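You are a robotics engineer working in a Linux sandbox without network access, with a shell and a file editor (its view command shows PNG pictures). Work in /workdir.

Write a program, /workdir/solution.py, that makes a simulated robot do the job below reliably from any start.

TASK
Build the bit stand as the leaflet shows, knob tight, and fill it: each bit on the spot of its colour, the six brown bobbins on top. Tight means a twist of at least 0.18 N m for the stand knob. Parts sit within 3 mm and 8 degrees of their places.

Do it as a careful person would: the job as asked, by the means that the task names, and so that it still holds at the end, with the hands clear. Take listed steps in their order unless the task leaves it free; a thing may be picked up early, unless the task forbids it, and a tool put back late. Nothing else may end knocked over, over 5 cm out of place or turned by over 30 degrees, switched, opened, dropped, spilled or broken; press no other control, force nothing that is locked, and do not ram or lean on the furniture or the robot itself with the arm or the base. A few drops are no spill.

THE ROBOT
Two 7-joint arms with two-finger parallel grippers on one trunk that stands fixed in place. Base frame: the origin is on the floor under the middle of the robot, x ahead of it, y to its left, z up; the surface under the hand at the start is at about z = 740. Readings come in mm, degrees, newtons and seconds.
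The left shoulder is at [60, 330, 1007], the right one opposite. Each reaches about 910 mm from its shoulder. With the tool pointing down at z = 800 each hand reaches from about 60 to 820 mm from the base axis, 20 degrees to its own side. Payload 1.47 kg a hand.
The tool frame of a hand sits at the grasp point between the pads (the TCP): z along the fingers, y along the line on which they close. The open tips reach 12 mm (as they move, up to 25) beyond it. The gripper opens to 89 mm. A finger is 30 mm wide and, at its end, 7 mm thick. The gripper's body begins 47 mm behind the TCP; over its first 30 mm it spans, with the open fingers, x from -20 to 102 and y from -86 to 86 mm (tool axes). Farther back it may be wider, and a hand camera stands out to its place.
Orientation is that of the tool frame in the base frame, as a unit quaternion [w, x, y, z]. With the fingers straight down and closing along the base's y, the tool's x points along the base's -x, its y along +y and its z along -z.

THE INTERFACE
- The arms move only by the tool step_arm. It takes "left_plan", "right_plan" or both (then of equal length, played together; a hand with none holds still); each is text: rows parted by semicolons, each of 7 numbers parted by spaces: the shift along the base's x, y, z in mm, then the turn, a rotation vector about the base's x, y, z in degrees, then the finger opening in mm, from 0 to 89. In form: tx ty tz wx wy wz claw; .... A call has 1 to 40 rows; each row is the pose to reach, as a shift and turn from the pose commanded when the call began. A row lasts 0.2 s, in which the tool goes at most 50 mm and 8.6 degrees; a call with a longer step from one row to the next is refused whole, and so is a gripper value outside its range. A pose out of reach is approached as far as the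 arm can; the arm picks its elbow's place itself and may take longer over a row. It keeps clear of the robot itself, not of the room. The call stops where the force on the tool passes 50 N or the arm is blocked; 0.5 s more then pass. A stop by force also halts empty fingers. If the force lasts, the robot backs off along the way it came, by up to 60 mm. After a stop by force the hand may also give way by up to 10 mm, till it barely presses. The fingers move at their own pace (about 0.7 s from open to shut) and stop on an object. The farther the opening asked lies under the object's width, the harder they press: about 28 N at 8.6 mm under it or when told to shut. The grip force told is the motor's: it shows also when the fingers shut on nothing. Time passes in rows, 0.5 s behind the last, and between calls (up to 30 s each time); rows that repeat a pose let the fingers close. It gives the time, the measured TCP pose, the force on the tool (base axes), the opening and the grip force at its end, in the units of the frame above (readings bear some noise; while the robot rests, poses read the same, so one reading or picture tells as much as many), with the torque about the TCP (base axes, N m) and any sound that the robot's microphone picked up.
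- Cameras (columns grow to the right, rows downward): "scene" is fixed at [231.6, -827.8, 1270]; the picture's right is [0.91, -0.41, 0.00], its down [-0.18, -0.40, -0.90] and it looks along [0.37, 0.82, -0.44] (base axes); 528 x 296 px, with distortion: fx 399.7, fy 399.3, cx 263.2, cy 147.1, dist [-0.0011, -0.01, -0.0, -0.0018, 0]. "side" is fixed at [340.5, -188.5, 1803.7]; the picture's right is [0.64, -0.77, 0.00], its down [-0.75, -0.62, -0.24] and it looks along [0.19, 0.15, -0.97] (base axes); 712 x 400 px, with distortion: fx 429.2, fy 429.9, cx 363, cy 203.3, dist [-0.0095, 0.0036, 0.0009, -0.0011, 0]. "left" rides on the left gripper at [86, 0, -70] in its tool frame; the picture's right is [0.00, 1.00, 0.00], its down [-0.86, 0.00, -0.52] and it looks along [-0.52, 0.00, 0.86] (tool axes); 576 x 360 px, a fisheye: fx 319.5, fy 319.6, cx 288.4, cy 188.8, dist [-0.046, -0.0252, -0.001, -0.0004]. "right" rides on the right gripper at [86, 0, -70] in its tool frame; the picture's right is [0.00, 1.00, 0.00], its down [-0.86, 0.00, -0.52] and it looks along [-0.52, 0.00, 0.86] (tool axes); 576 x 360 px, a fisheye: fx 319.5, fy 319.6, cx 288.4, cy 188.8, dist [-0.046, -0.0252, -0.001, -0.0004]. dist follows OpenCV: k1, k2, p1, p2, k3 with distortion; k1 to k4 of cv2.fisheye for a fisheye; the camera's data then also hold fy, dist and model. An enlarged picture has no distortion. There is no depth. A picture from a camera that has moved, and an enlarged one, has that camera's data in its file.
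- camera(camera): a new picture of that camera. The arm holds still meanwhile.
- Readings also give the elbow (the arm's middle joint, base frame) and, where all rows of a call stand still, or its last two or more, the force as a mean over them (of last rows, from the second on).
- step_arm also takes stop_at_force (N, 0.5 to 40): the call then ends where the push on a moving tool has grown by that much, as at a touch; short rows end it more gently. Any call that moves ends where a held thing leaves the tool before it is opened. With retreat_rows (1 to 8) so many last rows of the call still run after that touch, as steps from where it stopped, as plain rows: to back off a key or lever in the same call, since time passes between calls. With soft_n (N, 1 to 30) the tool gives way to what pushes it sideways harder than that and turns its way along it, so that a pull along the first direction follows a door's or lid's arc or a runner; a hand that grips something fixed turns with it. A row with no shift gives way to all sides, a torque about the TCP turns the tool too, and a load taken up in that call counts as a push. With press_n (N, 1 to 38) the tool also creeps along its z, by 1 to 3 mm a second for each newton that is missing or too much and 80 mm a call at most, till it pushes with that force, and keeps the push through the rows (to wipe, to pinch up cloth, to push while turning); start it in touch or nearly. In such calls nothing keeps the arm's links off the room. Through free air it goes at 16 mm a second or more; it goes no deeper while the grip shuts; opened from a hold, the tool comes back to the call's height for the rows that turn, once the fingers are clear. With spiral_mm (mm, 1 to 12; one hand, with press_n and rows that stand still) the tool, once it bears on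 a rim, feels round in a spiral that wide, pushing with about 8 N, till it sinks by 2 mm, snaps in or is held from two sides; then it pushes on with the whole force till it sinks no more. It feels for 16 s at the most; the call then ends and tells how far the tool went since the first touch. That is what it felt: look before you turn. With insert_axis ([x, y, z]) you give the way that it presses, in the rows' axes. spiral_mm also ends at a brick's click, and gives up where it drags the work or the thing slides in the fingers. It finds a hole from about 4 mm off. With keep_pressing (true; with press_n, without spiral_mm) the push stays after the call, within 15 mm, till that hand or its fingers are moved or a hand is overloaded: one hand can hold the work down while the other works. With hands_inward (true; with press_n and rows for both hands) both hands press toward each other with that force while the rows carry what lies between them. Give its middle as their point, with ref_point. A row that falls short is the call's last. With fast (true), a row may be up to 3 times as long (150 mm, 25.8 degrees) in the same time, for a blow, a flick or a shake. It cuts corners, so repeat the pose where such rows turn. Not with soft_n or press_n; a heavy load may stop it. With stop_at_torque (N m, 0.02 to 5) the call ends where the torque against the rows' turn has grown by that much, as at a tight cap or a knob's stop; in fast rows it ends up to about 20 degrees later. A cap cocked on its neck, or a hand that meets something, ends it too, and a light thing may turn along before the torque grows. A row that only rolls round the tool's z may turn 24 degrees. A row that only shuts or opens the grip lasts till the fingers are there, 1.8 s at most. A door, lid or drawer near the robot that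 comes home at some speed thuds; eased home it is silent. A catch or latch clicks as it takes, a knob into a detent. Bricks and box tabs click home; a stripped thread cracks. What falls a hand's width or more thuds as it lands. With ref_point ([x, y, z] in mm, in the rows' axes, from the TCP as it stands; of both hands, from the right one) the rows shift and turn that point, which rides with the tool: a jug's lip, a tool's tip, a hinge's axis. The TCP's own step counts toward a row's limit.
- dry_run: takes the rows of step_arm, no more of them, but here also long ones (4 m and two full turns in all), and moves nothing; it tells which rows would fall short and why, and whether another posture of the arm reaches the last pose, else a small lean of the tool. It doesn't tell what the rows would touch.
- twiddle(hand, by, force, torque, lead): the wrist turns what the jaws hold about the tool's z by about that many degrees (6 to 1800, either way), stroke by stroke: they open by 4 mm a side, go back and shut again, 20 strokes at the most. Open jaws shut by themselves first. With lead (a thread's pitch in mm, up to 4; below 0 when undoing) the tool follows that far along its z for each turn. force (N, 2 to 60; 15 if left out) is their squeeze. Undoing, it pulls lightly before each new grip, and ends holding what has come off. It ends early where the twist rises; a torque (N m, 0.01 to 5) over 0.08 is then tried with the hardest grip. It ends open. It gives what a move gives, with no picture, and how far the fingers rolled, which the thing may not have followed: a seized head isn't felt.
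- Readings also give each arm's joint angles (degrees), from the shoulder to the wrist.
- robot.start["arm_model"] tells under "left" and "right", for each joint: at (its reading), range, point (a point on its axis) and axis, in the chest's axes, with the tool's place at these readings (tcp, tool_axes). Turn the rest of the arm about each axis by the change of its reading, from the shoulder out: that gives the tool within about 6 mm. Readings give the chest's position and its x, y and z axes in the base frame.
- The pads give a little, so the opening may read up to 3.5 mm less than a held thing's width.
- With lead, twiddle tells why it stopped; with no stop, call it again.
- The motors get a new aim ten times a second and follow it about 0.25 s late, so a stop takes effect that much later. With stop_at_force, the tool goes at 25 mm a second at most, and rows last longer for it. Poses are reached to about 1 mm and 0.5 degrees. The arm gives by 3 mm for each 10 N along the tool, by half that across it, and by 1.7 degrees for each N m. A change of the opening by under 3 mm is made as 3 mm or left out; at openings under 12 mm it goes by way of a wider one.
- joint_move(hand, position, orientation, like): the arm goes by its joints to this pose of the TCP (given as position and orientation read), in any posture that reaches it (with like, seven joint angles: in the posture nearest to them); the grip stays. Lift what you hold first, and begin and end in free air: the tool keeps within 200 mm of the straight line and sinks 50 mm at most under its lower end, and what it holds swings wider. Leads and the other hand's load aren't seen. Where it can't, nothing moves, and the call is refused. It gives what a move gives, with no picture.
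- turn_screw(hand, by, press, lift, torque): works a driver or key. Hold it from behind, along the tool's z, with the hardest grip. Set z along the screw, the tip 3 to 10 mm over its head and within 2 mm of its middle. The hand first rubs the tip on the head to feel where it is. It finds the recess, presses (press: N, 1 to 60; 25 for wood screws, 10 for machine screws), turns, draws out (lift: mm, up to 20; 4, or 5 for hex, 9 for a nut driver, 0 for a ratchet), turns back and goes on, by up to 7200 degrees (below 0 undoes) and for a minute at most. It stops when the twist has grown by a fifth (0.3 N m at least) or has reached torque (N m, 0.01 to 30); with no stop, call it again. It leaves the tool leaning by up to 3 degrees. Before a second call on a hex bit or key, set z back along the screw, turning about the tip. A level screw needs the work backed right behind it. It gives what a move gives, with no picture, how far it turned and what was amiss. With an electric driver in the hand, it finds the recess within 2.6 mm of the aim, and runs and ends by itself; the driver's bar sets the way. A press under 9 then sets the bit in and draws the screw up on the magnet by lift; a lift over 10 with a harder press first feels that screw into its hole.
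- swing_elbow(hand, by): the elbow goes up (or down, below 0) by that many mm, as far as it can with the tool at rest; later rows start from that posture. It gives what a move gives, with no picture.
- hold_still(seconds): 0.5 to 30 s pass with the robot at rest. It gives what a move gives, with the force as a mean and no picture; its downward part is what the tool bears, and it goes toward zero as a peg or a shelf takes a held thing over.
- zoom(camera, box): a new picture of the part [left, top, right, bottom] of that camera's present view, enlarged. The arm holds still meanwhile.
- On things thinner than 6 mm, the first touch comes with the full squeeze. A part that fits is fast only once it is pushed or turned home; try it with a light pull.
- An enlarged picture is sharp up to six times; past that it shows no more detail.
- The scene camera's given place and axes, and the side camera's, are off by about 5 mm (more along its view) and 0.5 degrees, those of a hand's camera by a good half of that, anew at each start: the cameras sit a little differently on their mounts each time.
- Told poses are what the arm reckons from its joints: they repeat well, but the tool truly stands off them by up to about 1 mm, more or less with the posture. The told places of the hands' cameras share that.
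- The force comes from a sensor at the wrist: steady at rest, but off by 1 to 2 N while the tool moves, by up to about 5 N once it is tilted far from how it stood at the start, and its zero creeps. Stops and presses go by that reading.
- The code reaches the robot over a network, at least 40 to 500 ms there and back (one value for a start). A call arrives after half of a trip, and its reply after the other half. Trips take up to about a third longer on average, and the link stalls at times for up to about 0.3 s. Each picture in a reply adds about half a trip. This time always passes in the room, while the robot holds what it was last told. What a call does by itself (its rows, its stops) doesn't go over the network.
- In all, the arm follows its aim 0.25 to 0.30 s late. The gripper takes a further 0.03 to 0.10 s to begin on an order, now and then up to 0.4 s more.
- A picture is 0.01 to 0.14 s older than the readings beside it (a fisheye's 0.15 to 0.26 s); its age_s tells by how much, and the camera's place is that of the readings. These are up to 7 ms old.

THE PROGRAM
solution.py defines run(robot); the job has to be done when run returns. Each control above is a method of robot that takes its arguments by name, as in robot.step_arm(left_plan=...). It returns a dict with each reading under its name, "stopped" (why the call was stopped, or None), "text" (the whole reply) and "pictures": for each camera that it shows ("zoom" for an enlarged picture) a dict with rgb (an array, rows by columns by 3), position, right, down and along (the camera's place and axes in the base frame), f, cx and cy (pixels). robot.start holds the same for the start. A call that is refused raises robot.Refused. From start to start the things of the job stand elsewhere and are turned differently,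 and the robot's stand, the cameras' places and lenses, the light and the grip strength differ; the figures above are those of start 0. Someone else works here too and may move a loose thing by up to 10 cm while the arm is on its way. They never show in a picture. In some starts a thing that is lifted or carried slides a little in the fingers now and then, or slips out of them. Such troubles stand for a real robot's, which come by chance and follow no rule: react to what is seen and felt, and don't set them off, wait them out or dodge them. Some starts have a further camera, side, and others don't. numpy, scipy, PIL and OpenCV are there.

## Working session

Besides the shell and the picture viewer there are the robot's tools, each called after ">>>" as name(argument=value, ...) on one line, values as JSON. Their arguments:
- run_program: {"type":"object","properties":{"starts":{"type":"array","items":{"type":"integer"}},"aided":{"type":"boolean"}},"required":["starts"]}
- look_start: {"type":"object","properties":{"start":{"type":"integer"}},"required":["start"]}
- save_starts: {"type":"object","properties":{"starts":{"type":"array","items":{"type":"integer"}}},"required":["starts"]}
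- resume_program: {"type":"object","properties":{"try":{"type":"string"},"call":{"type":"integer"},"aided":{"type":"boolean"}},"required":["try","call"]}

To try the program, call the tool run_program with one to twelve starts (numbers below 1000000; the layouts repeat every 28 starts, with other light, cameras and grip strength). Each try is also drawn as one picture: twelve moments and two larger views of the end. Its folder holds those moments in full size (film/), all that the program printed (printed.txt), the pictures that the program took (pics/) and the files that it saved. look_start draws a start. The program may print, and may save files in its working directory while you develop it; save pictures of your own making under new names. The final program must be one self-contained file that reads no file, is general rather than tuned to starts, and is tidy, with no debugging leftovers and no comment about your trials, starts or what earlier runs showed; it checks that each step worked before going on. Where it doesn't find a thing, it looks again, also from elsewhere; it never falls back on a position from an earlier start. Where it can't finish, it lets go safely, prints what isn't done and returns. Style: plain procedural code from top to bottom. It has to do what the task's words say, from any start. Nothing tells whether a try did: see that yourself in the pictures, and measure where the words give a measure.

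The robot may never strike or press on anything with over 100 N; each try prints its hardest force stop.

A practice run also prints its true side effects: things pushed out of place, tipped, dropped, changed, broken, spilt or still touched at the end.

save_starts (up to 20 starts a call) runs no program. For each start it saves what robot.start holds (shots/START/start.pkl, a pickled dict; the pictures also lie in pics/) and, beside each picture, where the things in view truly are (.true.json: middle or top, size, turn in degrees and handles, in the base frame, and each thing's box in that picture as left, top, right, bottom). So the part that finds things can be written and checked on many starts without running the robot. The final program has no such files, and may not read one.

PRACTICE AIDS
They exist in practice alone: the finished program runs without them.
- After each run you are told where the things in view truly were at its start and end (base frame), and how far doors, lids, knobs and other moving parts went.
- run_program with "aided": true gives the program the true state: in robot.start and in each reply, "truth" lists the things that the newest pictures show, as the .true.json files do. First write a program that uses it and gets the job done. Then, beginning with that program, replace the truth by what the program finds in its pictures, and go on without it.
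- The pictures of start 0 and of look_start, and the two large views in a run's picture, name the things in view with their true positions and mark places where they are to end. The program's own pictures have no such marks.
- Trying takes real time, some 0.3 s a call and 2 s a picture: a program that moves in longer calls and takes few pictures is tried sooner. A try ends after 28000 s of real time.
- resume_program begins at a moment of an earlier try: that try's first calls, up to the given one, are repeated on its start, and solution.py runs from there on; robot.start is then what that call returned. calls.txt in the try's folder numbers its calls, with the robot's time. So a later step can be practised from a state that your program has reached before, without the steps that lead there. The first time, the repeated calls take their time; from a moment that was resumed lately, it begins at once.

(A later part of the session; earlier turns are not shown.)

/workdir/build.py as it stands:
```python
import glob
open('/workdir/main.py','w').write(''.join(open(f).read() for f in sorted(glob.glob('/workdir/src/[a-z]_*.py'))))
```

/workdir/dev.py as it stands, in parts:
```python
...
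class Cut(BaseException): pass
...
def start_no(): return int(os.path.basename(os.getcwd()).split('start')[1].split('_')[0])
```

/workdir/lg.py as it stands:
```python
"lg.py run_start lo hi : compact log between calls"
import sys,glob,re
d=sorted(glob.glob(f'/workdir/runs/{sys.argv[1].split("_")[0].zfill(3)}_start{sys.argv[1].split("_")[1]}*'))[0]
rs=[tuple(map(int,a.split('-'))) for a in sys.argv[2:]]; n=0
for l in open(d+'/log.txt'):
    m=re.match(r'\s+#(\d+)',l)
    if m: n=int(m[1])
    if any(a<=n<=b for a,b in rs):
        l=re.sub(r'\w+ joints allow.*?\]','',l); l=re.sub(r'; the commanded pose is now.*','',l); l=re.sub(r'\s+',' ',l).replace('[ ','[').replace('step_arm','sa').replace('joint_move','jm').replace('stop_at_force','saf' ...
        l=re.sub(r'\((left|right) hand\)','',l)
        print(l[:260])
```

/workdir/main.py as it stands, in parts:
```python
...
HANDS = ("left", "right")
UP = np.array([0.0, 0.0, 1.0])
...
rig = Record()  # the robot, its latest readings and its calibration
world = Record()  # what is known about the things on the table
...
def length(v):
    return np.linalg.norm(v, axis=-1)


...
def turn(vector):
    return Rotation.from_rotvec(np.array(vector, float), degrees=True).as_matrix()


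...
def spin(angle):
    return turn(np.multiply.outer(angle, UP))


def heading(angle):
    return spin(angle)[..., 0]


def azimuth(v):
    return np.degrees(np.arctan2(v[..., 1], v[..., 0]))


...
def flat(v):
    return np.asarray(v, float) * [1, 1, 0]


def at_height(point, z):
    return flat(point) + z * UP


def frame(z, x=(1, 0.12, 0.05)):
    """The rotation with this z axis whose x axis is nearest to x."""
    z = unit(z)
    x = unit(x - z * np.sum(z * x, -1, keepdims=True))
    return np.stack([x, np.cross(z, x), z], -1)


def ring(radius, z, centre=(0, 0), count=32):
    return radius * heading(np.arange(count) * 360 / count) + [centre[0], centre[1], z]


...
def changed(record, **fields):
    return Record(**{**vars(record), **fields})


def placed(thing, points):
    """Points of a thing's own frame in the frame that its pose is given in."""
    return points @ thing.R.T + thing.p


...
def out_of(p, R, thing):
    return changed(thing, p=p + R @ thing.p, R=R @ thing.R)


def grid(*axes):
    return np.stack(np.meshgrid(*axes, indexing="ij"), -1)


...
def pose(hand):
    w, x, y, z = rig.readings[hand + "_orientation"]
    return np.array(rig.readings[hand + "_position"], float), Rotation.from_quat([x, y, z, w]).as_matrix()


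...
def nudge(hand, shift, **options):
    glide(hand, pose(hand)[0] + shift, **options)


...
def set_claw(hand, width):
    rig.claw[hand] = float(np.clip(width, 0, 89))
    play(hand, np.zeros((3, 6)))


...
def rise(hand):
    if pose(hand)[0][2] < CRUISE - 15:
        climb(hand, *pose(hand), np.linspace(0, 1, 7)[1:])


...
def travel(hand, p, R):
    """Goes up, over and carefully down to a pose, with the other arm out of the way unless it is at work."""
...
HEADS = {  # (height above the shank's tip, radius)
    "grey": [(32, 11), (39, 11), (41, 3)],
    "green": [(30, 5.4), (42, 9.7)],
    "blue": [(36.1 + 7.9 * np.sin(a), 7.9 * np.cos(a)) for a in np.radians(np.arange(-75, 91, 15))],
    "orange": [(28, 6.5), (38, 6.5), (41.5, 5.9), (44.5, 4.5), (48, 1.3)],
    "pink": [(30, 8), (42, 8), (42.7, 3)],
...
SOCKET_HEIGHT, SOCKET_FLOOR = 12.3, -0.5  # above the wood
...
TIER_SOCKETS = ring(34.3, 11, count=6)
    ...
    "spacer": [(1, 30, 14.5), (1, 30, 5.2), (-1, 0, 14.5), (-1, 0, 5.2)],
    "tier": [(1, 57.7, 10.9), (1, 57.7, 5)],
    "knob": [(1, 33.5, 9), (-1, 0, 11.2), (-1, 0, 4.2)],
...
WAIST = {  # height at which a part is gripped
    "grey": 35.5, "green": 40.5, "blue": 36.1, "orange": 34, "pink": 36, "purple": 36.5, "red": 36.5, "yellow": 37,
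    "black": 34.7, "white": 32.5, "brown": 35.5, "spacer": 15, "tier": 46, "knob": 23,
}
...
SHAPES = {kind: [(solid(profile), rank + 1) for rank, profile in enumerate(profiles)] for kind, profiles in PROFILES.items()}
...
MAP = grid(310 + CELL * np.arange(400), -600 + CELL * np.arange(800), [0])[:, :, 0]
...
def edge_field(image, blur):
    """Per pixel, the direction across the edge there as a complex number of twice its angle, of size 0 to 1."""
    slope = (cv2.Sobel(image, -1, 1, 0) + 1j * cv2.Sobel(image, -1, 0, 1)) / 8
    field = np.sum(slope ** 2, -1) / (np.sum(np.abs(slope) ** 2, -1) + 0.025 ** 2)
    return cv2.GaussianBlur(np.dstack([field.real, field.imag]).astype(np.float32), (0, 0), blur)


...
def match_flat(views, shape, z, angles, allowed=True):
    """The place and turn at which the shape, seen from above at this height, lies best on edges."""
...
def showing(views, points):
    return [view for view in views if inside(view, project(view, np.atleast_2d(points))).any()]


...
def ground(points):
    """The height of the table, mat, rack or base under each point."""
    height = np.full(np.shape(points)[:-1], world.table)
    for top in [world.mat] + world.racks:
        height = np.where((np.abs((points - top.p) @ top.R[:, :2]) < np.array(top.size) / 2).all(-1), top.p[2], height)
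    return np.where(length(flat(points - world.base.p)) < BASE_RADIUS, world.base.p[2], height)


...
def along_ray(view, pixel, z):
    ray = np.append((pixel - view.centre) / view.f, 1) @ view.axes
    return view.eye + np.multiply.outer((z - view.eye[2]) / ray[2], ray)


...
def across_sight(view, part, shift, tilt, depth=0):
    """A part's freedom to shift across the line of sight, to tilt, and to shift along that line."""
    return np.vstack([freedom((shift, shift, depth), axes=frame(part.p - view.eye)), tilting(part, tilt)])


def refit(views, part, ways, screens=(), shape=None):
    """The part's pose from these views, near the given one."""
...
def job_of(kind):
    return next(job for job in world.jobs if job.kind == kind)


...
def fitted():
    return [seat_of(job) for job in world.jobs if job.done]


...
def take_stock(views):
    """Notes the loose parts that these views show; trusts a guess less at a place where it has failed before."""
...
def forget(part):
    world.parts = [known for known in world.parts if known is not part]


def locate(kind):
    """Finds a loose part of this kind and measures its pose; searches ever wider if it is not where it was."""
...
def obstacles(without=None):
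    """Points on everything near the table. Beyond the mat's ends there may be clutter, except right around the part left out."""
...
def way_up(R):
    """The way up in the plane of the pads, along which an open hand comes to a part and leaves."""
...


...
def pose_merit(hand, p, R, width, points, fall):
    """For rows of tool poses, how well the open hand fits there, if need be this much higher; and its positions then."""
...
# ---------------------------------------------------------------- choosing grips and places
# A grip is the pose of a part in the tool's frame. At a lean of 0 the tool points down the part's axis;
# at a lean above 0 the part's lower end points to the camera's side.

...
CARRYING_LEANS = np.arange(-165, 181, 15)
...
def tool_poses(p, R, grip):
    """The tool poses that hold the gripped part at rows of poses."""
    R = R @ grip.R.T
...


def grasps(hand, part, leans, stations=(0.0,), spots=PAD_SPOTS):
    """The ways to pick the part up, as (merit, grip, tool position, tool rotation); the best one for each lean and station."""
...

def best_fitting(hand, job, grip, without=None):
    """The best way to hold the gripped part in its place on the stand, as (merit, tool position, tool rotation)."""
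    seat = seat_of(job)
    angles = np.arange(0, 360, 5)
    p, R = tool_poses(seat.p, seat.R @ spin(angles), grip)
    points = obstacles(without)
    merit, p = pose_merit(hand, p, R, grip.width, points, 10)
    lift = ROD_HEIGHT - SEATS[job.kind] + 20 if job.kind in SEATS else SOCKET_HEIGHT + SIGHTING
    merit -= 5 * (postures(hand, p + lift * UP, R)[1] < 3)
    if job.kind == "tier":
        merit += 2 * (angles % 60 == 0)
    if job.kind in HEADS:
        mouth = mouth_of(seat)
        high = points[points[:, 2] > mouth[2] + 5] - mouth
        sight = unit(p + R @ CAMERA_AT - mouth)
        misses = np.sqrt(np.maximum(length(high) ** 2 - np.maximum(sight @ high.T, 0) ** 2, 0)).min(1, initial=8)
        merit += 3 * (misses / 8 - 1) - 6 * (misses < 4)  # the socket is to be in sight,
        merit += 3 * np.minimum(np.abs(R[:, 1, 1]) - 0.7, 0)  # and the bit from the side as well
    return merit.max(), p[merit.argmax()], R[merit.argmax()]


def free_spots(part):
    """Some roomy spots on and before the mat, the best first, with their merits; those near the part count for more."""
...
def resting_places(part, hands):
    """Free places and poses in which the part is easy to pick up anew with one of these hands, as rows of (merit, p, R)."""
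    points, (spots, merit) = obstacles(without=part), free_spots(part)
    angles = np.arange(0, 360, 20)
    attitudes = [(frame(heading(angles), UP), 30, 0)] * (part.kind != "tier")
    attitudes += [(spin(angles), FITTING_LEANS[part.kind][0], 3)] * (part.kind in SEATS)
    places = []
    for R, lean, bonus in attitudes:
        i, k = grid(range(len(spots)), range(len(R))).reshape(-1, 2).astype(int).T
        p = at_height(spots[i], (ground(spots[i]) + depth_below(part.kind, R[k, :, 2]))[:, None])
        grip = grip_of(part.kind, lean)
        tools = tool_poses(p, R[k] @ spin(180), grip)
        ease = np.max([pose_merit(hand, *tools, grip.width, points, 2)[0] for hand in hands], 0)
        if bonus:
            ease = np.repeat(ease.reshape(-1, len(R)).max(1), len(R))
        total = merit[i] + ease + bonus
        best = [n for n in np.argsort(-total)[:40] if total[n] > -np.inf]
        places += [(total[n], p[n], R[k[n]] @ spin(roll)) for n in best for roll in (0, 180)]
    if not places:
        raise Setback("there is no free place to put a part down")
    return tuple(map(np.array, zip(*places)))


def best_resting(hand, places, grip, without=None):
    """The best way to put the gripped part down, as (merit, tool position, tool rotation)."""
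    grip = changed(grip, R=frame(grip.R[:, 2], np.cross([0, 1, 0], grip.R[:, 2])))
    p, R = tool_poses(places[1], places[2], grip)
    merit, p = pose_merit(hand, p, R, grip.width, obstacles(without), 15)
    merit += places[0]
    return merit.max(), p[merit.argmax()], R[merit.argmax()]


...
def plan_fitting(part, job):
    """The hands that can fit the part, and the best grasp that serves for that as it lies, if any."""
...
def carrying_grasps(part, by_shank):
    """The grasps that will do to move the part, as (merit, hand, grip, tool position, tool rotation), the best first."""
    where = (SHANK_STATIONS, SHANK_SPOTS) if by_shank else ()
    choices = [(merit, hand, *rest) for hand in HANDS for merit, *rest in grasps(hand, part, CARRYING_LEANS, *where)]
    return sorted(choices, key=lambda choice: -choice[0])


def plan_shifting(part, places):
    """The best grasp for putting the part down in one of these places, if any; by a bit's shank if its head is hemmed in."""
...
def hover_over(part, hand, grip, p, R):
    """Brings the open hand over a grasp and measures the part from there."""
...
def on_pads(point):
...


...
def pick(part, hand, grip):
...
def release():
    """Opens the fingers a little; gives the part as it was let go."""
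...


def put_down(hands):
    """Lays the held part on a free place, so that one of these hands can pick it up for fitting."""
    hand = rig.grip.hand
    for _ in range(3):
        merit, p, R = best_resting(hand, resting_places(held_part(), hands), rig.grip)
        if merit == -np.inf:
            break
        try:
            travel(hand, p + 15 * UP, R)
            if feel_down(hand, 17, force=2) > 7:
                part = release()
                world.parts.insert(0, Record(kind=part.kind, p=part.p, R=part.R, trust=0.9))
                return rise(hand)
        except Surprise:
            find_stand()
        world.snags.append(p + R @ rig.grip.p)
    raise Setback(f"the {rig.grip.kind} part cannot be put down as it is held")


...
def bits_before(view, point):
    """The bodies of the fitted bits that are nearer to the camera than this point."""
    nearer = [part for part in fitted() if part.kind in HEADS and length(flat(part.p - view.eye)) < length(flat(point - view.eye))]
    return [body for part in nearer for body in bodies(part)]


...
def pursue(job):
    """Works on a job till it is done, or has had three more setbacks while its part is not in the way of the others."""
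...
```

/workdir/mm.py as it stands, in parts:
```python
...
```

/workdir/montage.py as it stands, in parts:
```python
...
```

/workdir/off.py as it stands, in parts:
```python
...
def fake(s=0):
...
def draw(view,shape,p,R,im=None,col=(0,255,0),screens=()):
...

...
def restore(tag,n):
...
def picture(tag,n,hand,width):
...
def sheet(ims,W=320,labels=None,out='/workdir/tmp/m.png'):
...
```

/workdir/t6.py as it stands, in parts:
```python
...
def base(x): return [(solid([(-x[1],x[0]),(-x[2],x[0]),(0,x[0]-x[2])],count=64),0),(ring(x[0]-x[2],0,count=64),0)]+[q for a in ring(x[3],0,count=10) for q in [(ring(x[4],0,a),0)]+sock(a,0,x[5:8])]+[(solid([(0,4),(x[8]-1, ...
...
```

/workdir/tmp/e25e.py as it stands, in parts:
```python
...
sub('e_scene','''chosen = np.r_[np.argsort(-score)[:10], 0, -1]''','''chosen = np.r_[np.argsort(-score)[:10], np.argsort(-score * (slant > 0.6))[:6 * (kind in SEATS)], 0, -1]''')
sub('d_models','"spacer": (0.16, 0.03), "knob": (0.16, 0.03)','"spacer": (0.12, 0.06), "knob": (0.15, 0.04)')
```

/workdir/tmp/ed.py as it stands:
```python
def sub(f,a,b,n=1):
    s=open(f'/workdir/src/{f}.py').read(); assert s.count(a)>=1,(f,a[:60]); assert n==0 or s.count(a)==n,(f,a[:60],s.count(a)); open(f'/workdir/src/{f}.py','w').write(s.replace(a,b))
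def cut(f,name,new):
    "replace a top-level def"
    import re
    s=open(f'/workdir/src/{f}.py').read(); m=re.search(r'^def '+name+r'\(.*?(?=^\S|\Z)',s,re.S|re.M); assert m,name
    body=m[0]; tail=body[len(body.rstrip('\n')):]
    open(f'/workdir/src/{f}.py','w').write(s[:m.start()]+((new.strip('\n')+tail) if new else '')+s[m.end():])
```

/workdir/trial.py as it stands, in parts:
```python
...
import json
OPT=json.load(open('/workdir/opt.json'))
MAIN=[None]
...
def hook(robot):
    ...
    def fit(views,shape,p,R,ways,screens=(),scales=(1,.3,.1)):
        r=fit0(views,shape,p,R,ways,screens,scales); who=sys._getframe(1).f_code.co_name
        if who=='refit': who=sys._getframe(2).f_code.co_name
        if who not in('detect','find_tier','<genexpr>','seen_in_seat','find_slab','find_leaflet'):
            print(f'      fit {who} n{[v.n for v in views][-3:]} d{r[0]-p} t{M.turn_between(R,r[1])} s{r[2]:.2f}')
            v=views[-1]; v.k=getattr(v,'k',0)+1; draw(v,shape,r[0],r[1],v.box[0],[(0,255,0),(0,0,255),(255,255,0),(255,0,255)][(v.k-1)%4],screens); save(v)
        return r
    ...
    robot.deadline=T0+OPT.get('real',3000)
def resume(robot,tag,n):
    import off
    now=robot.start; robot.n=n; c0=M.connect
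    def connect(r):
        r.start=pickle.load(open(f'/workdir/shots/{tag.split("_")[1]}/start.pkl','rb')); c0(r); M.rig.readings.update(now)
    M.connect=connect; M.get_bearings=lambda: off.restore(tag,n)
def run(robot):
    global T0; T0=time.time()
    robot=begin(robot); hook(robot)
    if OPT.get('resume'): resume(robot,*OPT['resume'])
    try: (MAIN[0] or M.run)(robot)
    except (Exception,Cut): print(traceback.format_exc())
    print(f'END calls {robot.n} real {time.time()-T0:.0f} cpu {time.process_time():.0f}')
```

```bash
cd /workdir; python lg.py 24_16 1015-1070 | cut -c1-200 | head -60; W=420 python mm.py 24_16 1037-1060
```

```text
 #1015 jm r t1858 p[410.5 -97.8 993.1] w88.7 g0.0 F[-0.1 0.2 -0.3] M0.01 J[30 -9 3 122 0 68 0] 
 #1016 jm r t1861 p[382.2 -24.2 975.1] w88.7 g0.0 F[-0.1 0. -0.6] M-0.03 J[57 -4 6 129 -49 68 113] 
 stock 1.1s tier73@453,-69,794/1.0 
 plan_fitting 0.9s <kind=tier p=[452.57 -69.44 793.71] R=[-0.18 -0. 0.98] score=0.73> [[right, left], [left, <kind=tier p=[-6. 0. 14.] R=[0. 0. -1.] lean=0 station=0.00>, [455.87 -69.42 808.58], z[0.1
 #1019 sa l3 t1866 p[450.1 494.8 1014.3] w27.2 g0.0 F[-0.5 -0.2 -0.2] M0.03 J[-29 -5 -7 116 25 79 64] 
 #1020 jm r t1867 p[477.7 -274.3 1008.1] w88.7 g0.0 F[-0.1 0.2 -0.4] M0.0 J[11 -8 3 119 -12 74 88] 
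 #1021 jm r t1869 p[449.9 -495.1 1015.4] w88.7 g0.1 F[-0.6 -0.4 -0.2] M-0.01 J[-34 -5 -2 116 25 80 63] 
 #1022 jm l t1871 p[455.4 -70.9 974.5] w27.2 g0.1 F[-1.3 -0.3 -0.6] M-0.01 J[48 12 1 103 -10 58 54] 
 #1023 sa l6 {'saf': 5} t1878 p[456.1 -68.3 840.8] w27.2 g0.0 F[-0.5 -0.2 -0.1] M-0.01 J[47 22 0 113 -13 39 57] 
 fit hover_over n[1025] d[-2.56 -0.48 0. ] t[-0.18 -0.02 0.22] s0.65 
 fit hover_over n[1025] d[-0.01 0. 0. ] t[-0.02 -0.06 0.04] s0.65 
 #1026 sa l1 t1880 p[453.2 -70.1 840.5] w27.2 g0.2 F[-0.6 0.1 -0.4] M-0.01 J[47 22 0 113 -13 39 57] 
 #1027 sa l12 {'saf': 3} t1883 p[453.6 -70.1 808.7] w27.2 g0.1 F[-0.6 -0.2 -0.2] M0.0 J[47 25 0 114 -14 35 58] 
 #1028 sa l3 t1884 p[453.7 -70.1 809. ] w22.1 g28.0 F[-0.1 -0.1 0.2] M-0.01 J[48 25 0 114 -14 34 59] 
 #1029 sa l2 t1885 p[453.3 -69.1 858.5] w22.1 g27.7 F[-0.4 0. -1.4] M-0.01 J[47 20 1 113 -12 41 57] 
 fit check_grip n[1031] d[0.81 0.08 -0.61] t[-0.04 1.93 -0.13] s0.63 
 fit check_grip n[1031] d[-0.22 0.39 -1.47] t[-0.54 0.29 -0.45] s0.63 
 grip <kind=tier p=[-5.61 -0.08 14.83] R=[0.03 -0. -1. ] lean=0 station=0.00 hand=left> 
 #1032 sa l6 t1889 p[453.3 -69.8 975.1] w22.1 g27.5 F[-0.5 0.2 -1.6] M-0.01 J[46 12 2 104 -10 58 53] 
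 #1033 jm l t1890 p[585.1 23.7 975.3] w0.0 g22.0 F[-0.7 0.1 -0.3] M-0.01 J[30 26 0 82 -1 71 14] STOP stopped : the held thing left the tool 
tier: the left arm was stopped on its way: stopped : the held thing left the tool 
=== tier call 1033 t1890 real 2510 cpu 113 
 #1034 jm l t1893 p[450.8 494. 1014.8] w0.0 g21.7 F[-0.4 -0.5 -0.1] M0.03 J[-28 -5 -8 116 25 79 64] 
 #1035 jm r t1896 p[589.8 -93.2 980.6] w88.7 g0.1 F[0. 0. -0.4] M0.0 J[22 3 1 125 45 21 -38] 
 #1038 jm r t1900 p[556.7 -30.4 981.5] w88.7 g0.0 F[-0.2 0.1 -0.3] M-0.03 J[34 3 -1 125 -45 21 38] 
 seat tier None 
 #1041 sa l3 t1905 p[449.6 495.1 1014.7] w88.7 g0.1 F[-0.4 0. -0.4] M0.02 J[-28 -5 -8 116 25 79 64] 
 #1042 jm r t1908 p[450. -495.6 1015.2] w88.7 g0.0 F[0. 0.3 0.2] M0.01 J[-30 -5 -7 116 25 79 64] 
 #1043 jm l t1910 p[518.1 17.9 979.7] w88.7 g0.0 F[-0.1 -0.3 -0.5] M0.01 J[28 -2 7 131 -32 19 29] 
 #1046 jm l t1915 p[564.9 99.1 981.1] w88.7 g0.0 F[-0.5 -0.3 -0.4] M0.05 J[26 -1 -3 129 40 23 -37] 
 stock 1.4s 
 #1049 jm l t1920 p[449.7 495.1 1015.1] w88.7 g0.0 F[-0.5 -0.3 -0.4] M0.03 J[-32 -5 -4 116 25 79 63] 
 #1050 jm r t1922 p[415.4 -356.6 980.8] w88.7 g0.2 F[0.2 0.1 -0.2] M-0.03 J[-4 -46 0 164 0 30 0] 
 #1053 jm r t1926 p[634.1 -358. 981. ] w88.7 g0.1 F[0.5 0. -0.3] M-0.01 J[-3 2 0 125 0 22 0] 
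 #1056 jm r t1929 p[635.9 -141.5 980.6] w88.7 g0.1 F[-0.1 -0.6 -0.4] M0.03 J[18 8 0 118 0 23 1] 
 #1059 jm r t1933 p[450.6 -167.3 980.5] w88.7 g0.0 F[-0.3 -0.2 -0.5] M-0.01 J[12 -14 -3 135 35 58 -97] 
 #1062 jm r t1939 p[450.3 -495.2 1015.4] w88.7 g0.2 F[0. 0.1 -0.4] M0.0 J[-29 -5 -7 116 25 79 64] 
 #1063 jm l t1942 p[419.6 80.7 980.4] w88.7 g0.0 F[-0.7 0. -0.3] M-0.03 J[44 -12 4 132 -36 58 97] 
 #1066 jm l t1946 p[637.3 113.3 980.3] w88.7 g0.0 F[-0.4 -0.2 0. ] M0.03 J[20 10 0 116 0 24 0] 
 #1069 jm l t1949 p[634.9 328.7 980. ] w88.7 g0.0 F[-0.4 -0.2 -0.3] M0.0 J[9 2 -9 125 1 22 -1] 
7
```

View /workdir/tmp/m.png

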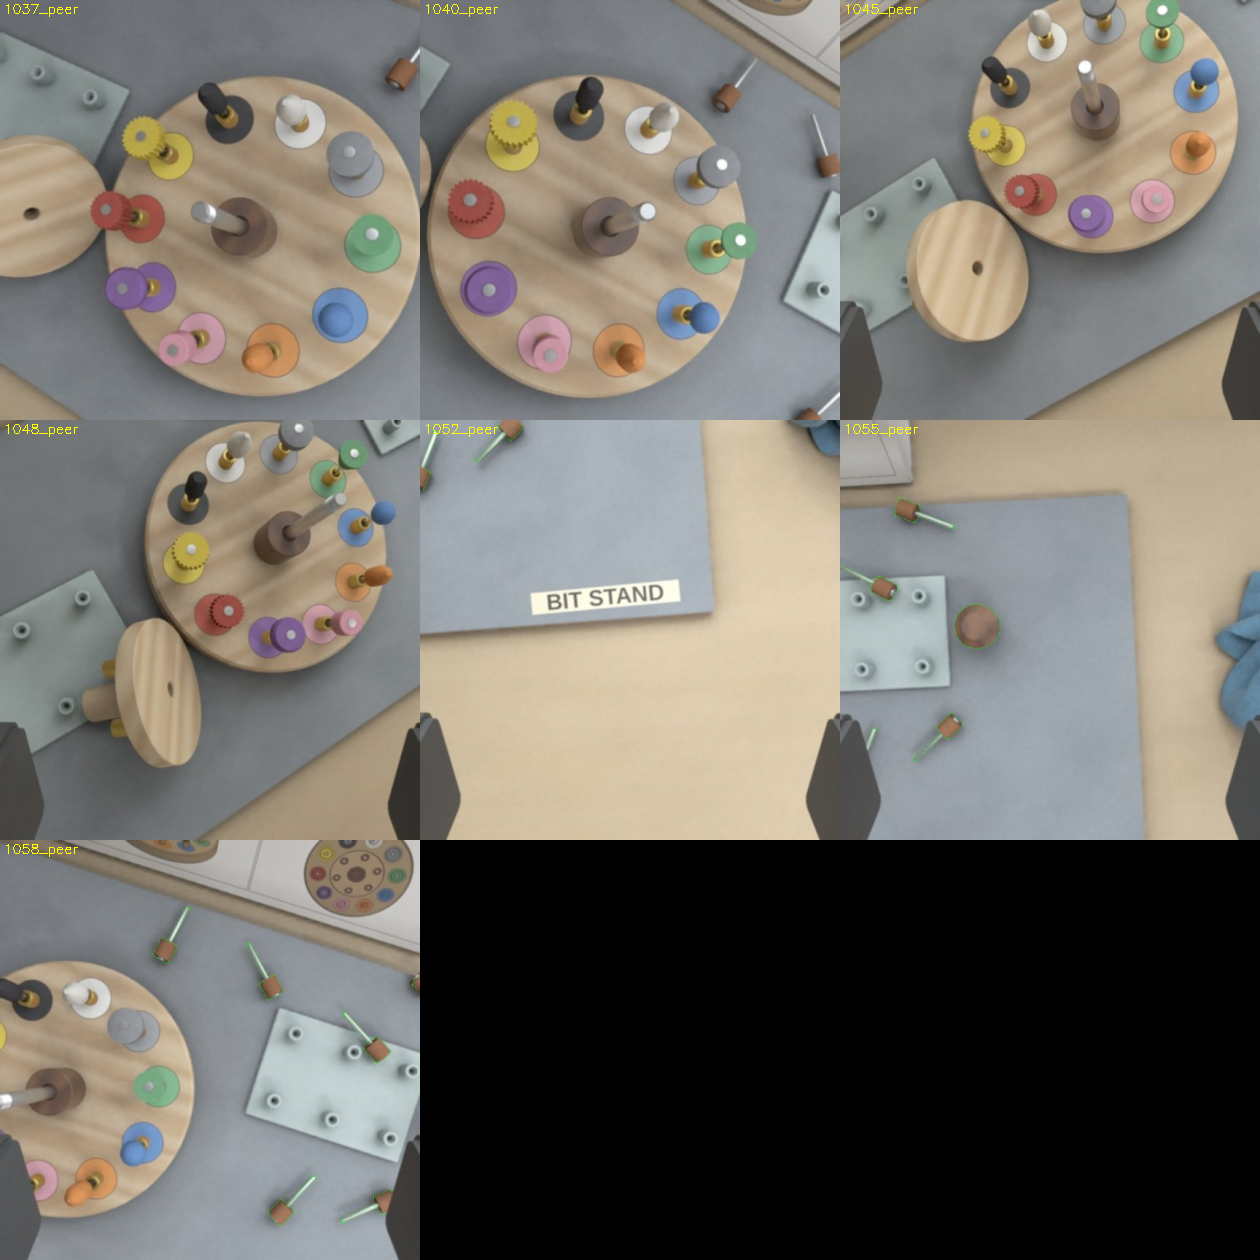

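```bash
cd /workdir; grep -n "station" src/*.py trial.py | grep -v stations; cd tmp; cat > e72.py <<'EOF'
from ed import *
sub('d_models','''"tier": [(1, 57.7, 10.9), (1, 57.7, 5)],''','''"tier": [(1, 57.7, 10.9), (1, 57.7, 5), (-1, 0, 45), (-1, 0, 4.7)],''')
cut('e_scene','find_tier','''
def best_oval(view):
    """The oval that lies best on the view's edges among those the tier's disc could show, as (score, middle, likely normals)."""
    scale = length(along_ray(view, view.centre, world.table) - view.eye) / view.f / 2
    field = edge_field(cv2.resize(view.image, None, fx=scale, fy=scale, interpolation=cv2.INTER_AREA), 1)
    around, best = np.exp(2j * np.pi * np.arange(120) / 120), (0,)
    for radius, share, angle in grid([24, 26, 28.5], [1, 0.88, 0.76, 0.64, 0.52, 0.4], range(0, 180, 15)).reshape(-1, 3):
        rim, across = ((k * around.real + 1j * around.imag) * np.exp(1j * np.radians(angle)) for k in (share, 1 / share))
        kernel, cells = np.zeros((61, 61), complex), np.round(radius * rim) + 30 + 30j
        np.add.at(kernel, (cells.imag.astype(int), cells.real.astype(int)), (across / np.abs(across)) ** 2 / len(around))
        score = sum(cv2.filter2D(field[..., i], -1, weights, borderType=0) for i, weights in enumerate((kernel.real, kernel.imag)))
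        if score.max() > best[0]:
            best = (score.max(), radius, share, angle, np.array(cv2.minMaxLoc(score)[3]))
    score, radius, share, angle, pixel = best
    ray = np.append((pixel + 0.5) / scale - 0.5 - view.centre, view.f) @ view.axes
    axes = frame(-ray, heading(angle) @ view.axes)
    return score, view.eye + ray * 45 * scale / radius, [axes @ [k * np.sqrt(1 - share ** 2), 0, share] for k in (-1, 1)]


def measure_tier(views, faces):
    """The tier as fitted best from guesses of the middle and the normal of a face of its disc, and that face's height."""
    guesses = [Record(kind="tier", p=middle + (WAIST["tier"] - height) * axis, R=frame(axis) @ spin(angle))
               for middle, axis, height in faces for angle in range(0, 60, 12)]
    tier = max((refit(views, guess, across_sight(views[0], guess, 4, 5, 3)) for guess in guesses), key=lambda guess: guess.score)
    tier = refit(views, tier, across_sight(views[0], tier, 3, 4, 2))
    return changed(tier, score=tier.score + 0.15)


def find_tier(views):
    """The tier is found by the rim of its disc: flat and off the base, or, after a setback, in any pose."""
    p, _ = match_flat(views, [(ring(45, 0, count=90), 0)], world.table + 18, [0], length(flat(MAP - world.base.p)) > 110)
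    tries = [(view, [(p, UP, 11)]) for view in showing(views, p)[:1]]
    if job_of("tier").setbacks:
        score, p, normals, view = max(((*best_oval(view), view) for view in views), key=lambda oval: oval[0])
        tries.append((view, [(p, side * normal, height) for normal in normals for side, height in ((1, 11), (-1, 0))]))
    return [measure_tier([view] + [one for one in showing(views, faces[0][0]) if one.hand == view.hand and one is not view], faces)
            for view, faces in tries]
''')
EOF
python e72.py; cd ..; python build.py; cat > t66.py <<'EOF'
from off import *
fake(16); restore('24_16',1037)
print(job_of('tier').setbacks, world.table, world.base.p)
sets={'a':[(1037,'right'),(1040,'right')],'b':[(1045,'left'),(1048,'left')],'c':[(1052,'right'),(1055,'right'),(1058,'right'),(1061,'right'),(1065,'left'),(1068,'left'),(1071,'left'),(1074,'left')],'d':[(1052,'right'),(1055,'right')]}
ims=[]
for k,s in sets.items():
    vs=[picture('24_16',n,h,88.7) for n,h in s]
    t=time.time()
    for v in vs:
        o=best_oval(v); print(v.n,'%.2f'%o[0],o[1],o[2])
    print('%.1fs'%(time.time()-t)); t=time.time()
    r=find_tier(vs); print(k,[(x.p,x.R[:,2],round(x.score,2)) for x in r],'%.1fs'%(time.time()-t))
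    x=max(r,key=lambda x:x.score)
    ims+=[draw(v,SHAPES['tier'],x.p,x.R) for v in showing(vs,x.p)[:2]]
sheet(ims,320)
EOF
python t66.py
```

```text
src/g_plan.py:133:def grip_of(kind, lean, spot=(-11, 0, 18.5), station=0.0):
src/g_plan.py:136:    width = 2 * SHANK if station else girth(kind)
src/g_plan.py:137:    return Record(kind=kind, p=spot - station * R[:, 2], R=R, lean=lean, station=station, width=width)
src/g_plan.py:147:    """The ways to pick the part up, as (merit, grip, tool position, tool rotation); the best one for each lean and station."""
src/g_plan.py:152:        own = SKINS[part.kind][1 if station else 0] if station or part.kind == "tier" else np.empty((0, 3))
src/g_plan.py:154:        grips = [grip_of(part.kind, lean, 17 * UP, station) for lean in leans]
src/g_plan.py:155:        R, touch = np.vstack([rolls @ grip.R.T for grip in grips]), part.p + station * part.R[:, 2]
src/g_plan.py:163:            merit = reach[i] - np.sum(6 / overlap, 1) - 2 * np.abs(R[i, 2, 1]) - 1.5 * (station != 0)
src/g_plan.py:170:                    found.append((merit.max(), grip_of(part.kind, lean, spots[k[best]], station), p[best], R[i[best]]))
src/h_act.py:55:    if not on_pads(held.p + grip.station * held.R[:, 2]) or pose(hand)[0][2] > p[2] + 5:
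src/h_act.py:57:    held.p[1] = -grip.station * held.R[1, 2]
src/h_act.py:126:    if not grip.station and grip.kind in HEADS:
trial.py:9:    if isinstance(x,M.Record): return '<'+' '.join(f'{k}={nice(v) if k!="R" else nice(v[:,2])}' for k,v in vars(x).items() if k in('kind','p','R','score','lean','station','hand'))+'>'
1 740.1849381627093 [618.92 -37.7  770.48]
1037 0.55 [551.53 -18.09 761.39] [array([ 0.89, -0.17,  0.43]), array([-0.61, -0.17,  0.77])]
1040 0.57 [558.05 -10.43 763.01] [array([ 0.83, -0.22,  0.51]), array([-0.8 ,  0.27,  0.53])]
1.1s
a [(array([578.47,  96.6 , 796.21]), array([ 0.18, -0.15,  0.97]), 0.46), (array([525.43,  -1.4 , 741.82]), array([-0.82,  0.23, -0.53]), 0.4)] 3.4s
1045 0.80 [572.1   84.32 793.14] [array([-0.21, -0.71,  0.67]), array([0.01, 0.16, 0.99])]
1048 0.64 [572.2   81.84 805.58] [array([-0.2 , -0.84,  0.5 ]), array([0.29, 0.91, 0.29])]
1.6s
b [(array([574.78, 103.84, 794.48]), array([0.05, 0.11, 0.99]), 0.39), (array([581.92, 114.69, 768.39]), array([ 0.25,  0.81, -0.54]), 0.85)] 3.6s
1052 0.47 [ 472.52 -369.33  785.84] [array([ 0.88, -0.05,  0.47]), array([-0.94,  0.08,  0.33])]
1055 0.43 [ 682.13 -249.14  786.37] [array([ 0.3 , -0.63,  0.71]), array([-0.37,  0.01,  0.93])]
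1058 0.54 [671.36 -48.93 812.07] [array([ 0.91, -0.08,  0.4 ]), array([-0.92, -0.16,  0.37])]
1061 0.54 [544.93 -52.15 811.38] [array([ 0.51, -0.08,  0.85]), array([-0.91, -0.27,  0.31])]
1065 0.66 [563.38  85.11 813.68] [array([0.02, 0.86, 0.52]), array([-0.4 , -0.8 ,  0.45])]
1068 0.59 [569.8   79.64 786.89] [array([0.4 , 0.89, 0.22]), array([-0.14, -0.84,  0.53])]
1071 0.47 [631.3  255.43 813.47] [array([ 0.65, -0.37,  0.67]), array([-0.46,  0.7 ,  0.55])]
1074 0.39 [538.53 365.76 813.92] [array([0.03, 0.76, 0.65]), array([-0.33, -0.88,  0.33])]
7.1s
c [(array([ 682.2 , -201.98,  793.47]), array([0.03, 0.11, 0.99]), 0.4), (array([583.87, 116.01, 782.11]), array([ 0.31,  0.82, -0.48]), 0.57)] 9.2s
1052 0.47 [ 472.52 -369.33  785.84] [array([ 0.88, -0.05,  0.47]), array([-0.94,  0.08,  0.33])]
1055 0.43 [ 682.13 -249.14  786.37] [array([ 0.3 , -0.63,  0.71]), array([-0.37,  0.01,  0.93])]
1.7s
d [(array([ 682.45, -239.27,  793.38]), array([ 0.02, -0.09,  1.  ]), 0.42), (array([ 512.69, -368.6 ,  772.71]), array([ 0.99,  0.  , -0.13]), 0.48)] 2.9s
```

```bash
cd /workdir/tmp; cat > e73.py <<'EOF'
from ed import *
sub('e_scene',"across_sight(views[0], guess, 4, 5, 3))","across_sight(views[0], guess, 4, 5, depth))")
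sub('e_scene',"def measure_tier(views, faces):","def measure_tier(views, faces, depth):")
sub('e_scene',"[(view, [(p, UP, 11)]) for view","[(view, [(p, UP, 11)], 3) for view")
sub('e_scene',"for side, height in ((1, 11), (-1, 0))]))","for side, height in ((1, 11), (-1, 0))], 9))")
sub('e_scene','''    return [measure_tier([view] + [one for one in showing(views, faces[0][0]) if one.hand == view.hand and one is not view], faces)
            for view, faces in tries]''','''    return [measure_tier([view] + [v for v in showing(views, faces[0][0]) if v.hand == view.hand and v is not view], faces, depth)
            for view, faces, depth in tries]''')
EOF
python e73.py; cd ..; python build.py; python t66.py | grep -v "^10"
```

```text
1 740.1849381627093 [618.92 -37.7  770.48]
1.3s
a [(array([578.47,  96.6 , 796.21]), array([ 0.18, -0.15,  0.97]), 0.46), (array([596.75, -20.51, 748.61]), array([ 0.78, -0.28, -0.55]), 0.41)] 3.8s
1.4s
b [(array([574.78, 103.84, 794.48]), array([0.05, 0.11, 0.99]), 0.39), (array([581.92, 114.69, 768.39]), array([ 0.25,  0.81, -0.54]), 0.85)] 4.1s
6.3s
c [(array([ 682.2 , -201.98,  793.47]), array([0.03, 0.11, 0.99]), 0.4), (array([582.12, 114.8 , 767.72]), array([ 0.25,  0.81, -0.54]), 0.82)] 8.7s
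1.5s
d [(array([ 682.45, -239.27,  793.38]), array([ 0.02, -0.09,  1.  ]), 0.42), (array([ 512.05, -368.77,  776.65]), array([ 0.99, -0.02, -0.15]), 0.44)] 2.8s
```

View /workdir/tmp/m.png

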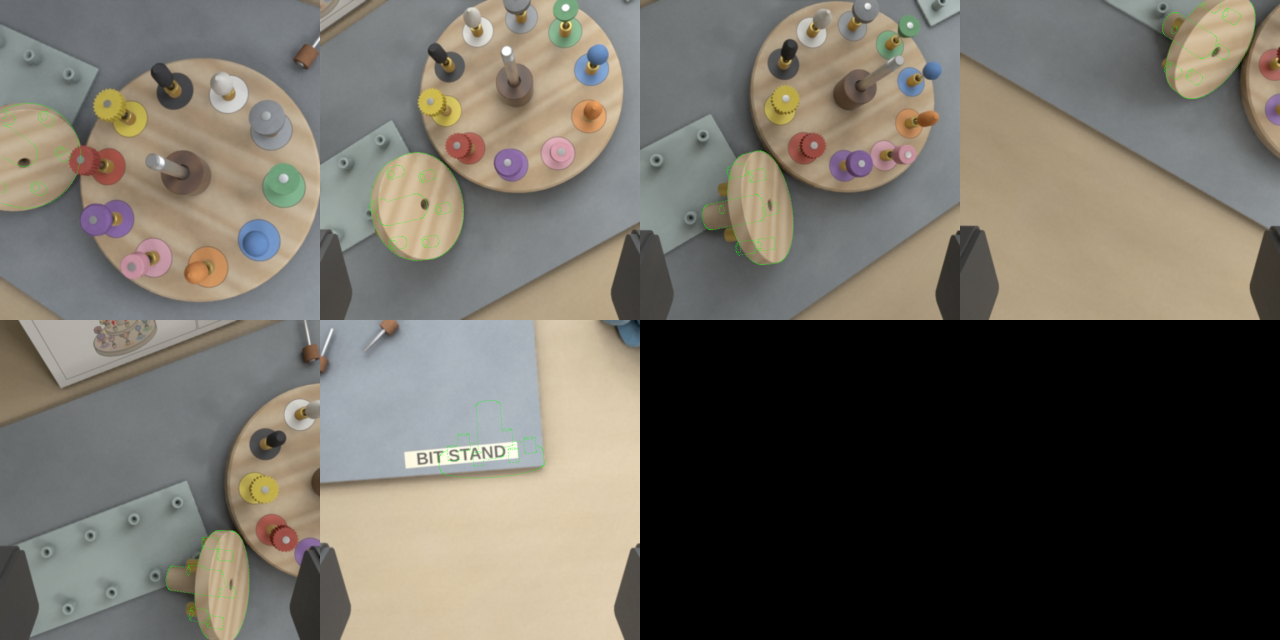

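```bash
cd /workdir/tmp; cat > e74.py <<'EOF'
from ed import *
sub('g_plan',"return Record(kind=kind, p=spot - station * R[:, 2], R=R, lean=lean, station=station, width=width)",
 "return Record(kind=kind, p=spot - station * R[:, 2], R=R, lean=lean, touch=station * UP, width=width)")
sub('g_plan',"""# A grip is the pose of a part in the tool's frame. At a lean of 0 the tool points down the part's axis;
# at a lean above 0 the part's lower end points to the camera's side.""","""# A grip is the pose of a part in the tool's frame, and the point of the part that the pads touch. At a lean of 0 the tool
# points down the part's axis; at a lean above 0 the part's lower end points to the camera's side.""")
sub('g_plan','''def best_fitting(hand''','''def rim_grasps(hand, tier):
    """The ways to pick the tier up between a socket's top and the underside of its disc, in the same form."""
    width = TIER_SOCKETS[0, 2] + SOCKET_HEIGHT
    grips = []
    for side, socket, slant in grid([-1, 1], range(6), [-25, 0, 25]).reshape(-1, 3):
        R = turn([0, slant, 0]) @ frame([0, side, 0], -UP) @ spin(-60 * socket)
        touch = at_height(TIER_SOCKETS[socket], width / 2 - WAIST["tier"])
        grips.append(Record(kind="tier", p=12 * UP - R @ touch, R=R, touch=touch, width=width))
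    p, R = map(np.array, zip(*[tool_poses(tier.p, tier.R, grip) for grip in grips]))
    merit, p = pose_merit(hand, p, R, width, obstacles(without=tier), 0)
    return [(merit[i] - 5 * abs(grips[i].p[0]) / 45, grips[i], p[i], R[i]) for i in np.flatnonzero(merit > -np.inf)]


def best_fitting(hand''')
sub('g_plan','''    choices = [(merit, hand, *rest) for hand in HANDS for merit, *rest in grasps(hand, part, CARRYING_LEANS, *where)]
''','''    tipped = part.kind == "tier" and part.R[2, 2] < 0.5
    choices = [(merit, hand, *rest) for hand in HANDS
               for merit, *rest in (rim_grasps(hand, part) if tipped else grasps(hand, part, CARRYING_LEANS, *where))]
''')
sub('g_plan','''    places = []
    for R, lean, bonus''','''    attitudes += [(spin(angles) @ turn([0, -tilt, 0]), 0, -tilt / 15) for tilt in (30, 45) if part.kind == "tier"]  # it falls flat
    places = []
    for R, lean, bonus''')
sub('g_plan','''    grip = changed(grip, R=frame(grip.R[:, 2], np.cross([0, 1, 0], grip.R[:, 2])))
''','''    by_rim = abs(grip.R[1, 2]) > 0.7
    grip = changed(grip, R=frame(grip.R[:, 2], -grip.p if by_rim else np.cross([0, 1, 0], grip.R[:, 2])))
''')
sub('h_act','''    if not on_pads(held.p + grip.station * held.R[:, 2]) or''','''    if not on_pads(placed(held, grip.touch)) or''')
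sub('h_act','''    held.p[1] = -grip.station * held.R[1, 2]''','''    held.p[1] = -held.R[1] @ grip.touch''')
sub('h_act','''    if not grip.station and grip.kind in HEADS:''','''    if not grip.touch.any() and grip.kind in HEADS:''')
sub('h_act','''trust=0.9))
                return rise(hand)''','''trust=0.9))
                nudge(hand, 35 * way_up(R))
                return rise(hand)''')
EOF
python e74.py; cd ..; sed -i "s/'lean','station','hand'/'lean','touch','hand'/" trial.py; python build.py; cat > t67.py <<'EOF'
from off import *
fake(16); restore('24_16',1037)
vs=[picture('24_16',n,'left',88.7) for n in (1045,1048)]
part=take_stock(vs)[0]; print(part)
t=time.time(); hands,fitting=plan_fitting(part,job_of('tier')); print(hands,fitting,time.time()-t)
for c in carrying_grasps(part,False): print('%.1f'%c[0],c[1],c[2].p,c[3],c[4][:,2],c[4][:,0])
pl=resting_places(part,hands); print(len(pl[0]),time.time()-t)
hand,grip,p,R=plan_shifting(part,pl); print(hand,grip,p,R,time.time()-t)
m,p,R=best_resting(hand,pl,grip,part); print(m,p,R, out_of(p,R,grip))
EOF
python t67.py
```

```text
namespace(kind='tier', p=array([581.92, 114.69, 768.65]), R=array([[ 0.96,  0.16,  0.25],
       [-0.12, -0.58,  0.81],
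       [ 0.27, -0.8 , -0.54]]), score=0.8477075934410095, trust=0.8477075934410095)
['left', 'right'] None 0.3213999271392822
5.0 left [ -0.   -34.35  46.3 ] [545.03 112.84 812.92] [ 0.61 -0.56 -0.56] [0.75 0.19 0.63]
5.0 left [  0.   -34.35  46.3 ] [589.3  107.48 825.37] [-0.34 -0.44 -0.83] [ 0.91 -0.39 -0.17]
5.0 left [ 0.   34.35 46.3 ] [545.03 112.84 812.92] [ 0.61 -0.56 -0.56] [-0.75 -0.19 -0.63]
4.4 right [ -0.   -34.35  46.3 ] [545.03 112.84 812.92] [ 0.61 -0.56 -0.56] [0.75 0.19 0.63]
4.4 right [ 0.   34.35 46.3 ] [545.03 112.84 812.92] [ 0.61 -0.56 -0.56] [-0.75 -0.19 -0.63]
4.3 left [-0.   34.35 46.3 ] [589.3  107.48 825.37] [-0.34 -0.44 -0.83] [-0.91  0.39  0.17]
3.4 left [ 14.5  -34.35  43.09] [549.52 113.17 815.5 ] [ 0.24 -0.59 -0.77] [ 0.94 -0.06  0.34]
3.4 left [-14.5  -34.35  43.09] [584.32 108.96 825.29] [ 0.07 -0.57 -0.82] [ 0.97 -0.17  0.2 ]
3.4 left [-14.5   34.35  43.09] [549.52 113.17 815.5 ] [ 0.24 -0.59 -0.77] [-0.94  0.06 -0.34]
3.1 left [14.5  34.35 43.09] [584.32 108.96 825.29] [ 0.07 -0.57 -0.82] [-0.97  0.17 -0.2 ]
240 0.6688439846038818
left namespace(kind='tier', p=array([ -0.  , -34.35,  46.3 ]), R=array([[ 0.87, -0.5 ,  0.  ],
       [ 0.  ,  0.  , -1.  ],
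       [ 0.5 ,  0.87,  0.  ]]), touch=array([-17.15, -29.7 , -34.35]), width=np.float64(23.3)) [545.03 112.84 812.92] [[ 0.75 -0.25  0.61]
 [ 0.19 -0.81 -0.56]
 [ 0.63  0.54 -0.56]] 1.1421196460723877
9.015851889513051 [443.1  109.4  795.92] [[ 0.    0.5  -0.87]
 [ 1.    0.    0.  ]
 [ 0.   -0.87 -0.5 ]] namespace(kind='tier', p=array([385.83, 109.4 , 802.52]), R=array([[-0.43, -0.75, -0.5 ],
       [ 0.87, -0.5 ,  0.  ],
       [-0.25, -0.43,  0.87]]), touch=array([-17.15, -29.7 , -34.35]), width=np.float64(23.3))
```

```bash
cd /workdir; python - <<'EOF'
s=open('trial.py').read()
s=s.replace("def resume(robot,tag,n):",'''def staged(what,kind=None):
    "stage a hard case, then run the job for it"
    import numpy as np
    W=M.world
    def lay(part,places,leans,drop):
        best=None
        for hand in M.HANDS:
            for merit,grip,p,R in M.grasps(hand,part,leans):
                m,q,Q=M.best_resting(hand,places,grip,part)
                if m>-np.inf and (best is None or m+merit>best[0]): best=(m+merit,hand,grip,p,R,q,Q)
        _,hand,grip,p,R,q,Q=best
        M.pick(M.hover_over(part,hand,grip,p,R),hand,grip); M.forget(part)
        _,q,Q=M.best_resting(hand,places,M.rig.grip)
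        M.travel(hand,q,Q); M.release(); M.set_claw(hand,grip.width+drop); M.nudge(hand,-50*Q[:,2]); M.rise(hand); print('STAGED',q,Q[:,2])
    def do_jobs():
        if what=='tier':
            M.pursue(M.job_of('spacer')); part=M.locate('tier'); spots,_=M.free_spots(part)
            Rs=M.spin(np.arange(0,360,30))@M.turn([0,103,0])
            rows=[(-i,M.at_height(s,M.ground(s)+48),R@M.spin(r)) for i,s in enumerate(spots[:4]) for R in Rs for r in (0,180)]
            lay(part,tuple(map(np.array,zip(*rows))),[40,45,50,-40,-45,-50],25); job=M.job_of('tier'); job.setbacks=1
        else:
            part=M.locate(kind); y=W.leaflet.p[1]+OPT['gutter_y'].get(str(start_no()),100)
            edge=W.mat.p[0]+155; print('gutter',edge,W.leaflet.p)
            rows=[(0,np.array([(edge+W.leaflet.p[0])/2+1,y,W.table+z]),M.frame([0,k,0],M.UP)@M.spin(r)) for z in (24,30) for k in(-1,1) for r in range(0,360,15)]
            lay(part,tuple(map(np.array,zip(*rows))),M.CARRYING_LEANS,6); job=M.job_of(kind)
        last=W.last_seen
        while not job.done and job.rounds<M.MOST_ROUNDS:
            p0=M.work_on
            def w(job): 
                if not job.rounds>1: W.last_seen=last
                return p0(job)
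            M.work_on=w; M.pursue(job); M.work_on=p0
        raise Cut('test over: done=%s'%job.done)
    M.do_jobs=do_jobs
def resume(robot,tag,n):''')
s=s.replace("    if OPT.get('resume')","    if str(start_no()) in OPT.get('tests',{}): staged(*OPT['tests'][str(start_no())])\n    if OPT.get('resume')")
open('trial.py','w').write(s)
import json
json.dump({"real":1100,"setbacks":18,"gutter_y":{"14":170,"15":-140,"17":60,"18":150,"19":-60,"20":130},
 "tests":{"14":["gutter","orange"],"15":["gutter","brown"],"17":["gutter","pink"],"18":["gutter","white"],"19":["gutter","red"],"20":["gutter","blue"],"16":["tier"],"21":["tier"],"22":["tier"],"23":["tier"]}},open('opt.json','w'))
EOF
awk 'length>130{print FILENAME": "FNR": "length}' src/*.py; for s in 14 15 16 17 18 19 20; do python - <<EOF
from off import *
restore('24_$s',0); print($s, world.mat.p, world.leaflet.p, azimuth(world.mat.R[:,0]), azimuth(world.leaflet.R[:,0]))
EOF
done
```

```text
src/e_scene.py: 314: 131
src/e_scene.py: 327: 133
src/g_plan.py: 230: 131
src/h_act.py: 271: 131
14 [620.08 -39.87 749.17] [796.74 -66.56 740.17] 0.0842878731483738 0.965888872468593
15 [620.96 -40.65 748.86] [794.59 -35.77 739.86] -0.031588807046275716 0.6580420028477577
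16 [621.07 -40.23 749.18] [793.95 -44.64 740.18] 0.09132492259184077 0.5271949871209252
17 [619.36 -40.74 747.67] [795.4  -33.76 738.67] -0.04669763637476932 0.7868150358678415
18 [620.09 -38.59 749.19] [798.63 -63.25 740.19] -0.06035849115957513 -1.2146566837684645
19 [619.85  61.34 749.2 ] [795.35  -1.6  740.2 ] -0.05375498122138674 1.4425600234864029
20 [620.54 -40.59 748.11] [796.87 -40.77 739.11] 0.035232587388817925 0.4151964509785649
```

```bash
cd /workdir/tmp; cat > e75.py <<'EOF'
from ed import *
sub('e_scene','''        score = sum(cv2.filter2D(field[..., i], -1, weights, borderType=0) for i, weights in enumerate((kernel.real, kernel.imag)))
''','''        score = sum(cv2.filter2D(field[..., i], -1, part(kernel), borderType=cv2.BORDER_CONSTANT)
                    for i, part in enumerate((np.real, np.imag)))
''')
sub('e_scene','''    """The tier as fitted best from guesses of the middle and the normal of a face of its disc, and that face's height."""''',
 '''    """The tier as fitted best from guesses of a face of its disc, each as (middle, the tier's axis, height on the tier)."""''')
sub('e_scene','''    guesses = [Record(kind="tier", p=middle + (WAIST["tier"] - height) * axis, R=frame(axis) @ spin(angle))
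               for middle, axis, height in faces for angle in range(0, 60, 12)]
    tier = max((refit(views, guess, across_sight(views[0], guess, 4, 5, depth)) for guess in guesses), key=lambda guess: guess.score)
''','''    guesses = [Record(kind="tier", p=middle + (WAIST["tier"] - height) * axis, R=frame(axis) @ spin(angle))
               for middle, axis, height in faces for angle in range(0, 60, 12)]
    fits = [refit(views, guess, across_sight(views[0], guess, 4, 5, depth)) for guess in guesses]
    tier = max(fits, key=lambda guess: guess.score)
''')
sub('g_plan','''    attitudes += [(spin(angles) @ turn([0, -tilt, 0]), 0, -tilt / 15) for tilt in (30, 45) if part.kind == "tier"]  # it falls flat
''','''    if part.kind == "tier":  # stood aslant on its rim, it settles on its underside
        attitudes += [(spin(angles) @ turn([0, -tilt, 0]), 0, -tilt / 15) for tilt in (30, 45)]
''')
sub('h_act','''    nearer = [part for part in fitted() if part.kind in HEADS and length(flat(part.p - view.eye)) < length(flat(point - view.eye))]
''','''    distance = length(flat(point - view.eye))
    nearer = [part for part in fitted() if part.kind in HEADS and length(flat(part.p - view.eye)) < distance]
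''')
EOF
python e75.py; cd ..; python build.py; awk 'length>130{print FILENAME": "FNR": "length}' src/*.py; python t66.py | grep "^[a-d] "
```

```text
a [(array([578.47,  96.6 , 796.21]), array([ 0.18, -0.15,  0.97]), 0.46), (array([596.75, -20.51, 748.61]), array([ 0.78, -0.28, -0.55]), 0.41)] 3.6s
b [(array([574.78, 103.84, 794.48]), array([0.05, 0.11, 0.99]), 0.39), (array([581.92, 114.69, 768.39]), array([ 0.25,  0.81, -0.54]), 0.85)] 3.8s
c [(array([ 682.2 , -201.98,  793.47]), array([0.03, 0.11, 0.99]), 0.4), (array([582.12, 114.8 , 767.72]), array([ 0.25,  0.81, -0.54]), 0.82)] 9.7s
d [(array([ 682.45, -239.27,  793.38]), array([ 0.02, -0.09,  1.  ]), 0.42), (array([ 512.05, -368.77,  776.65]), array([ 0.99, -0.02, -0.15]), 0.44)] 2.8s
```

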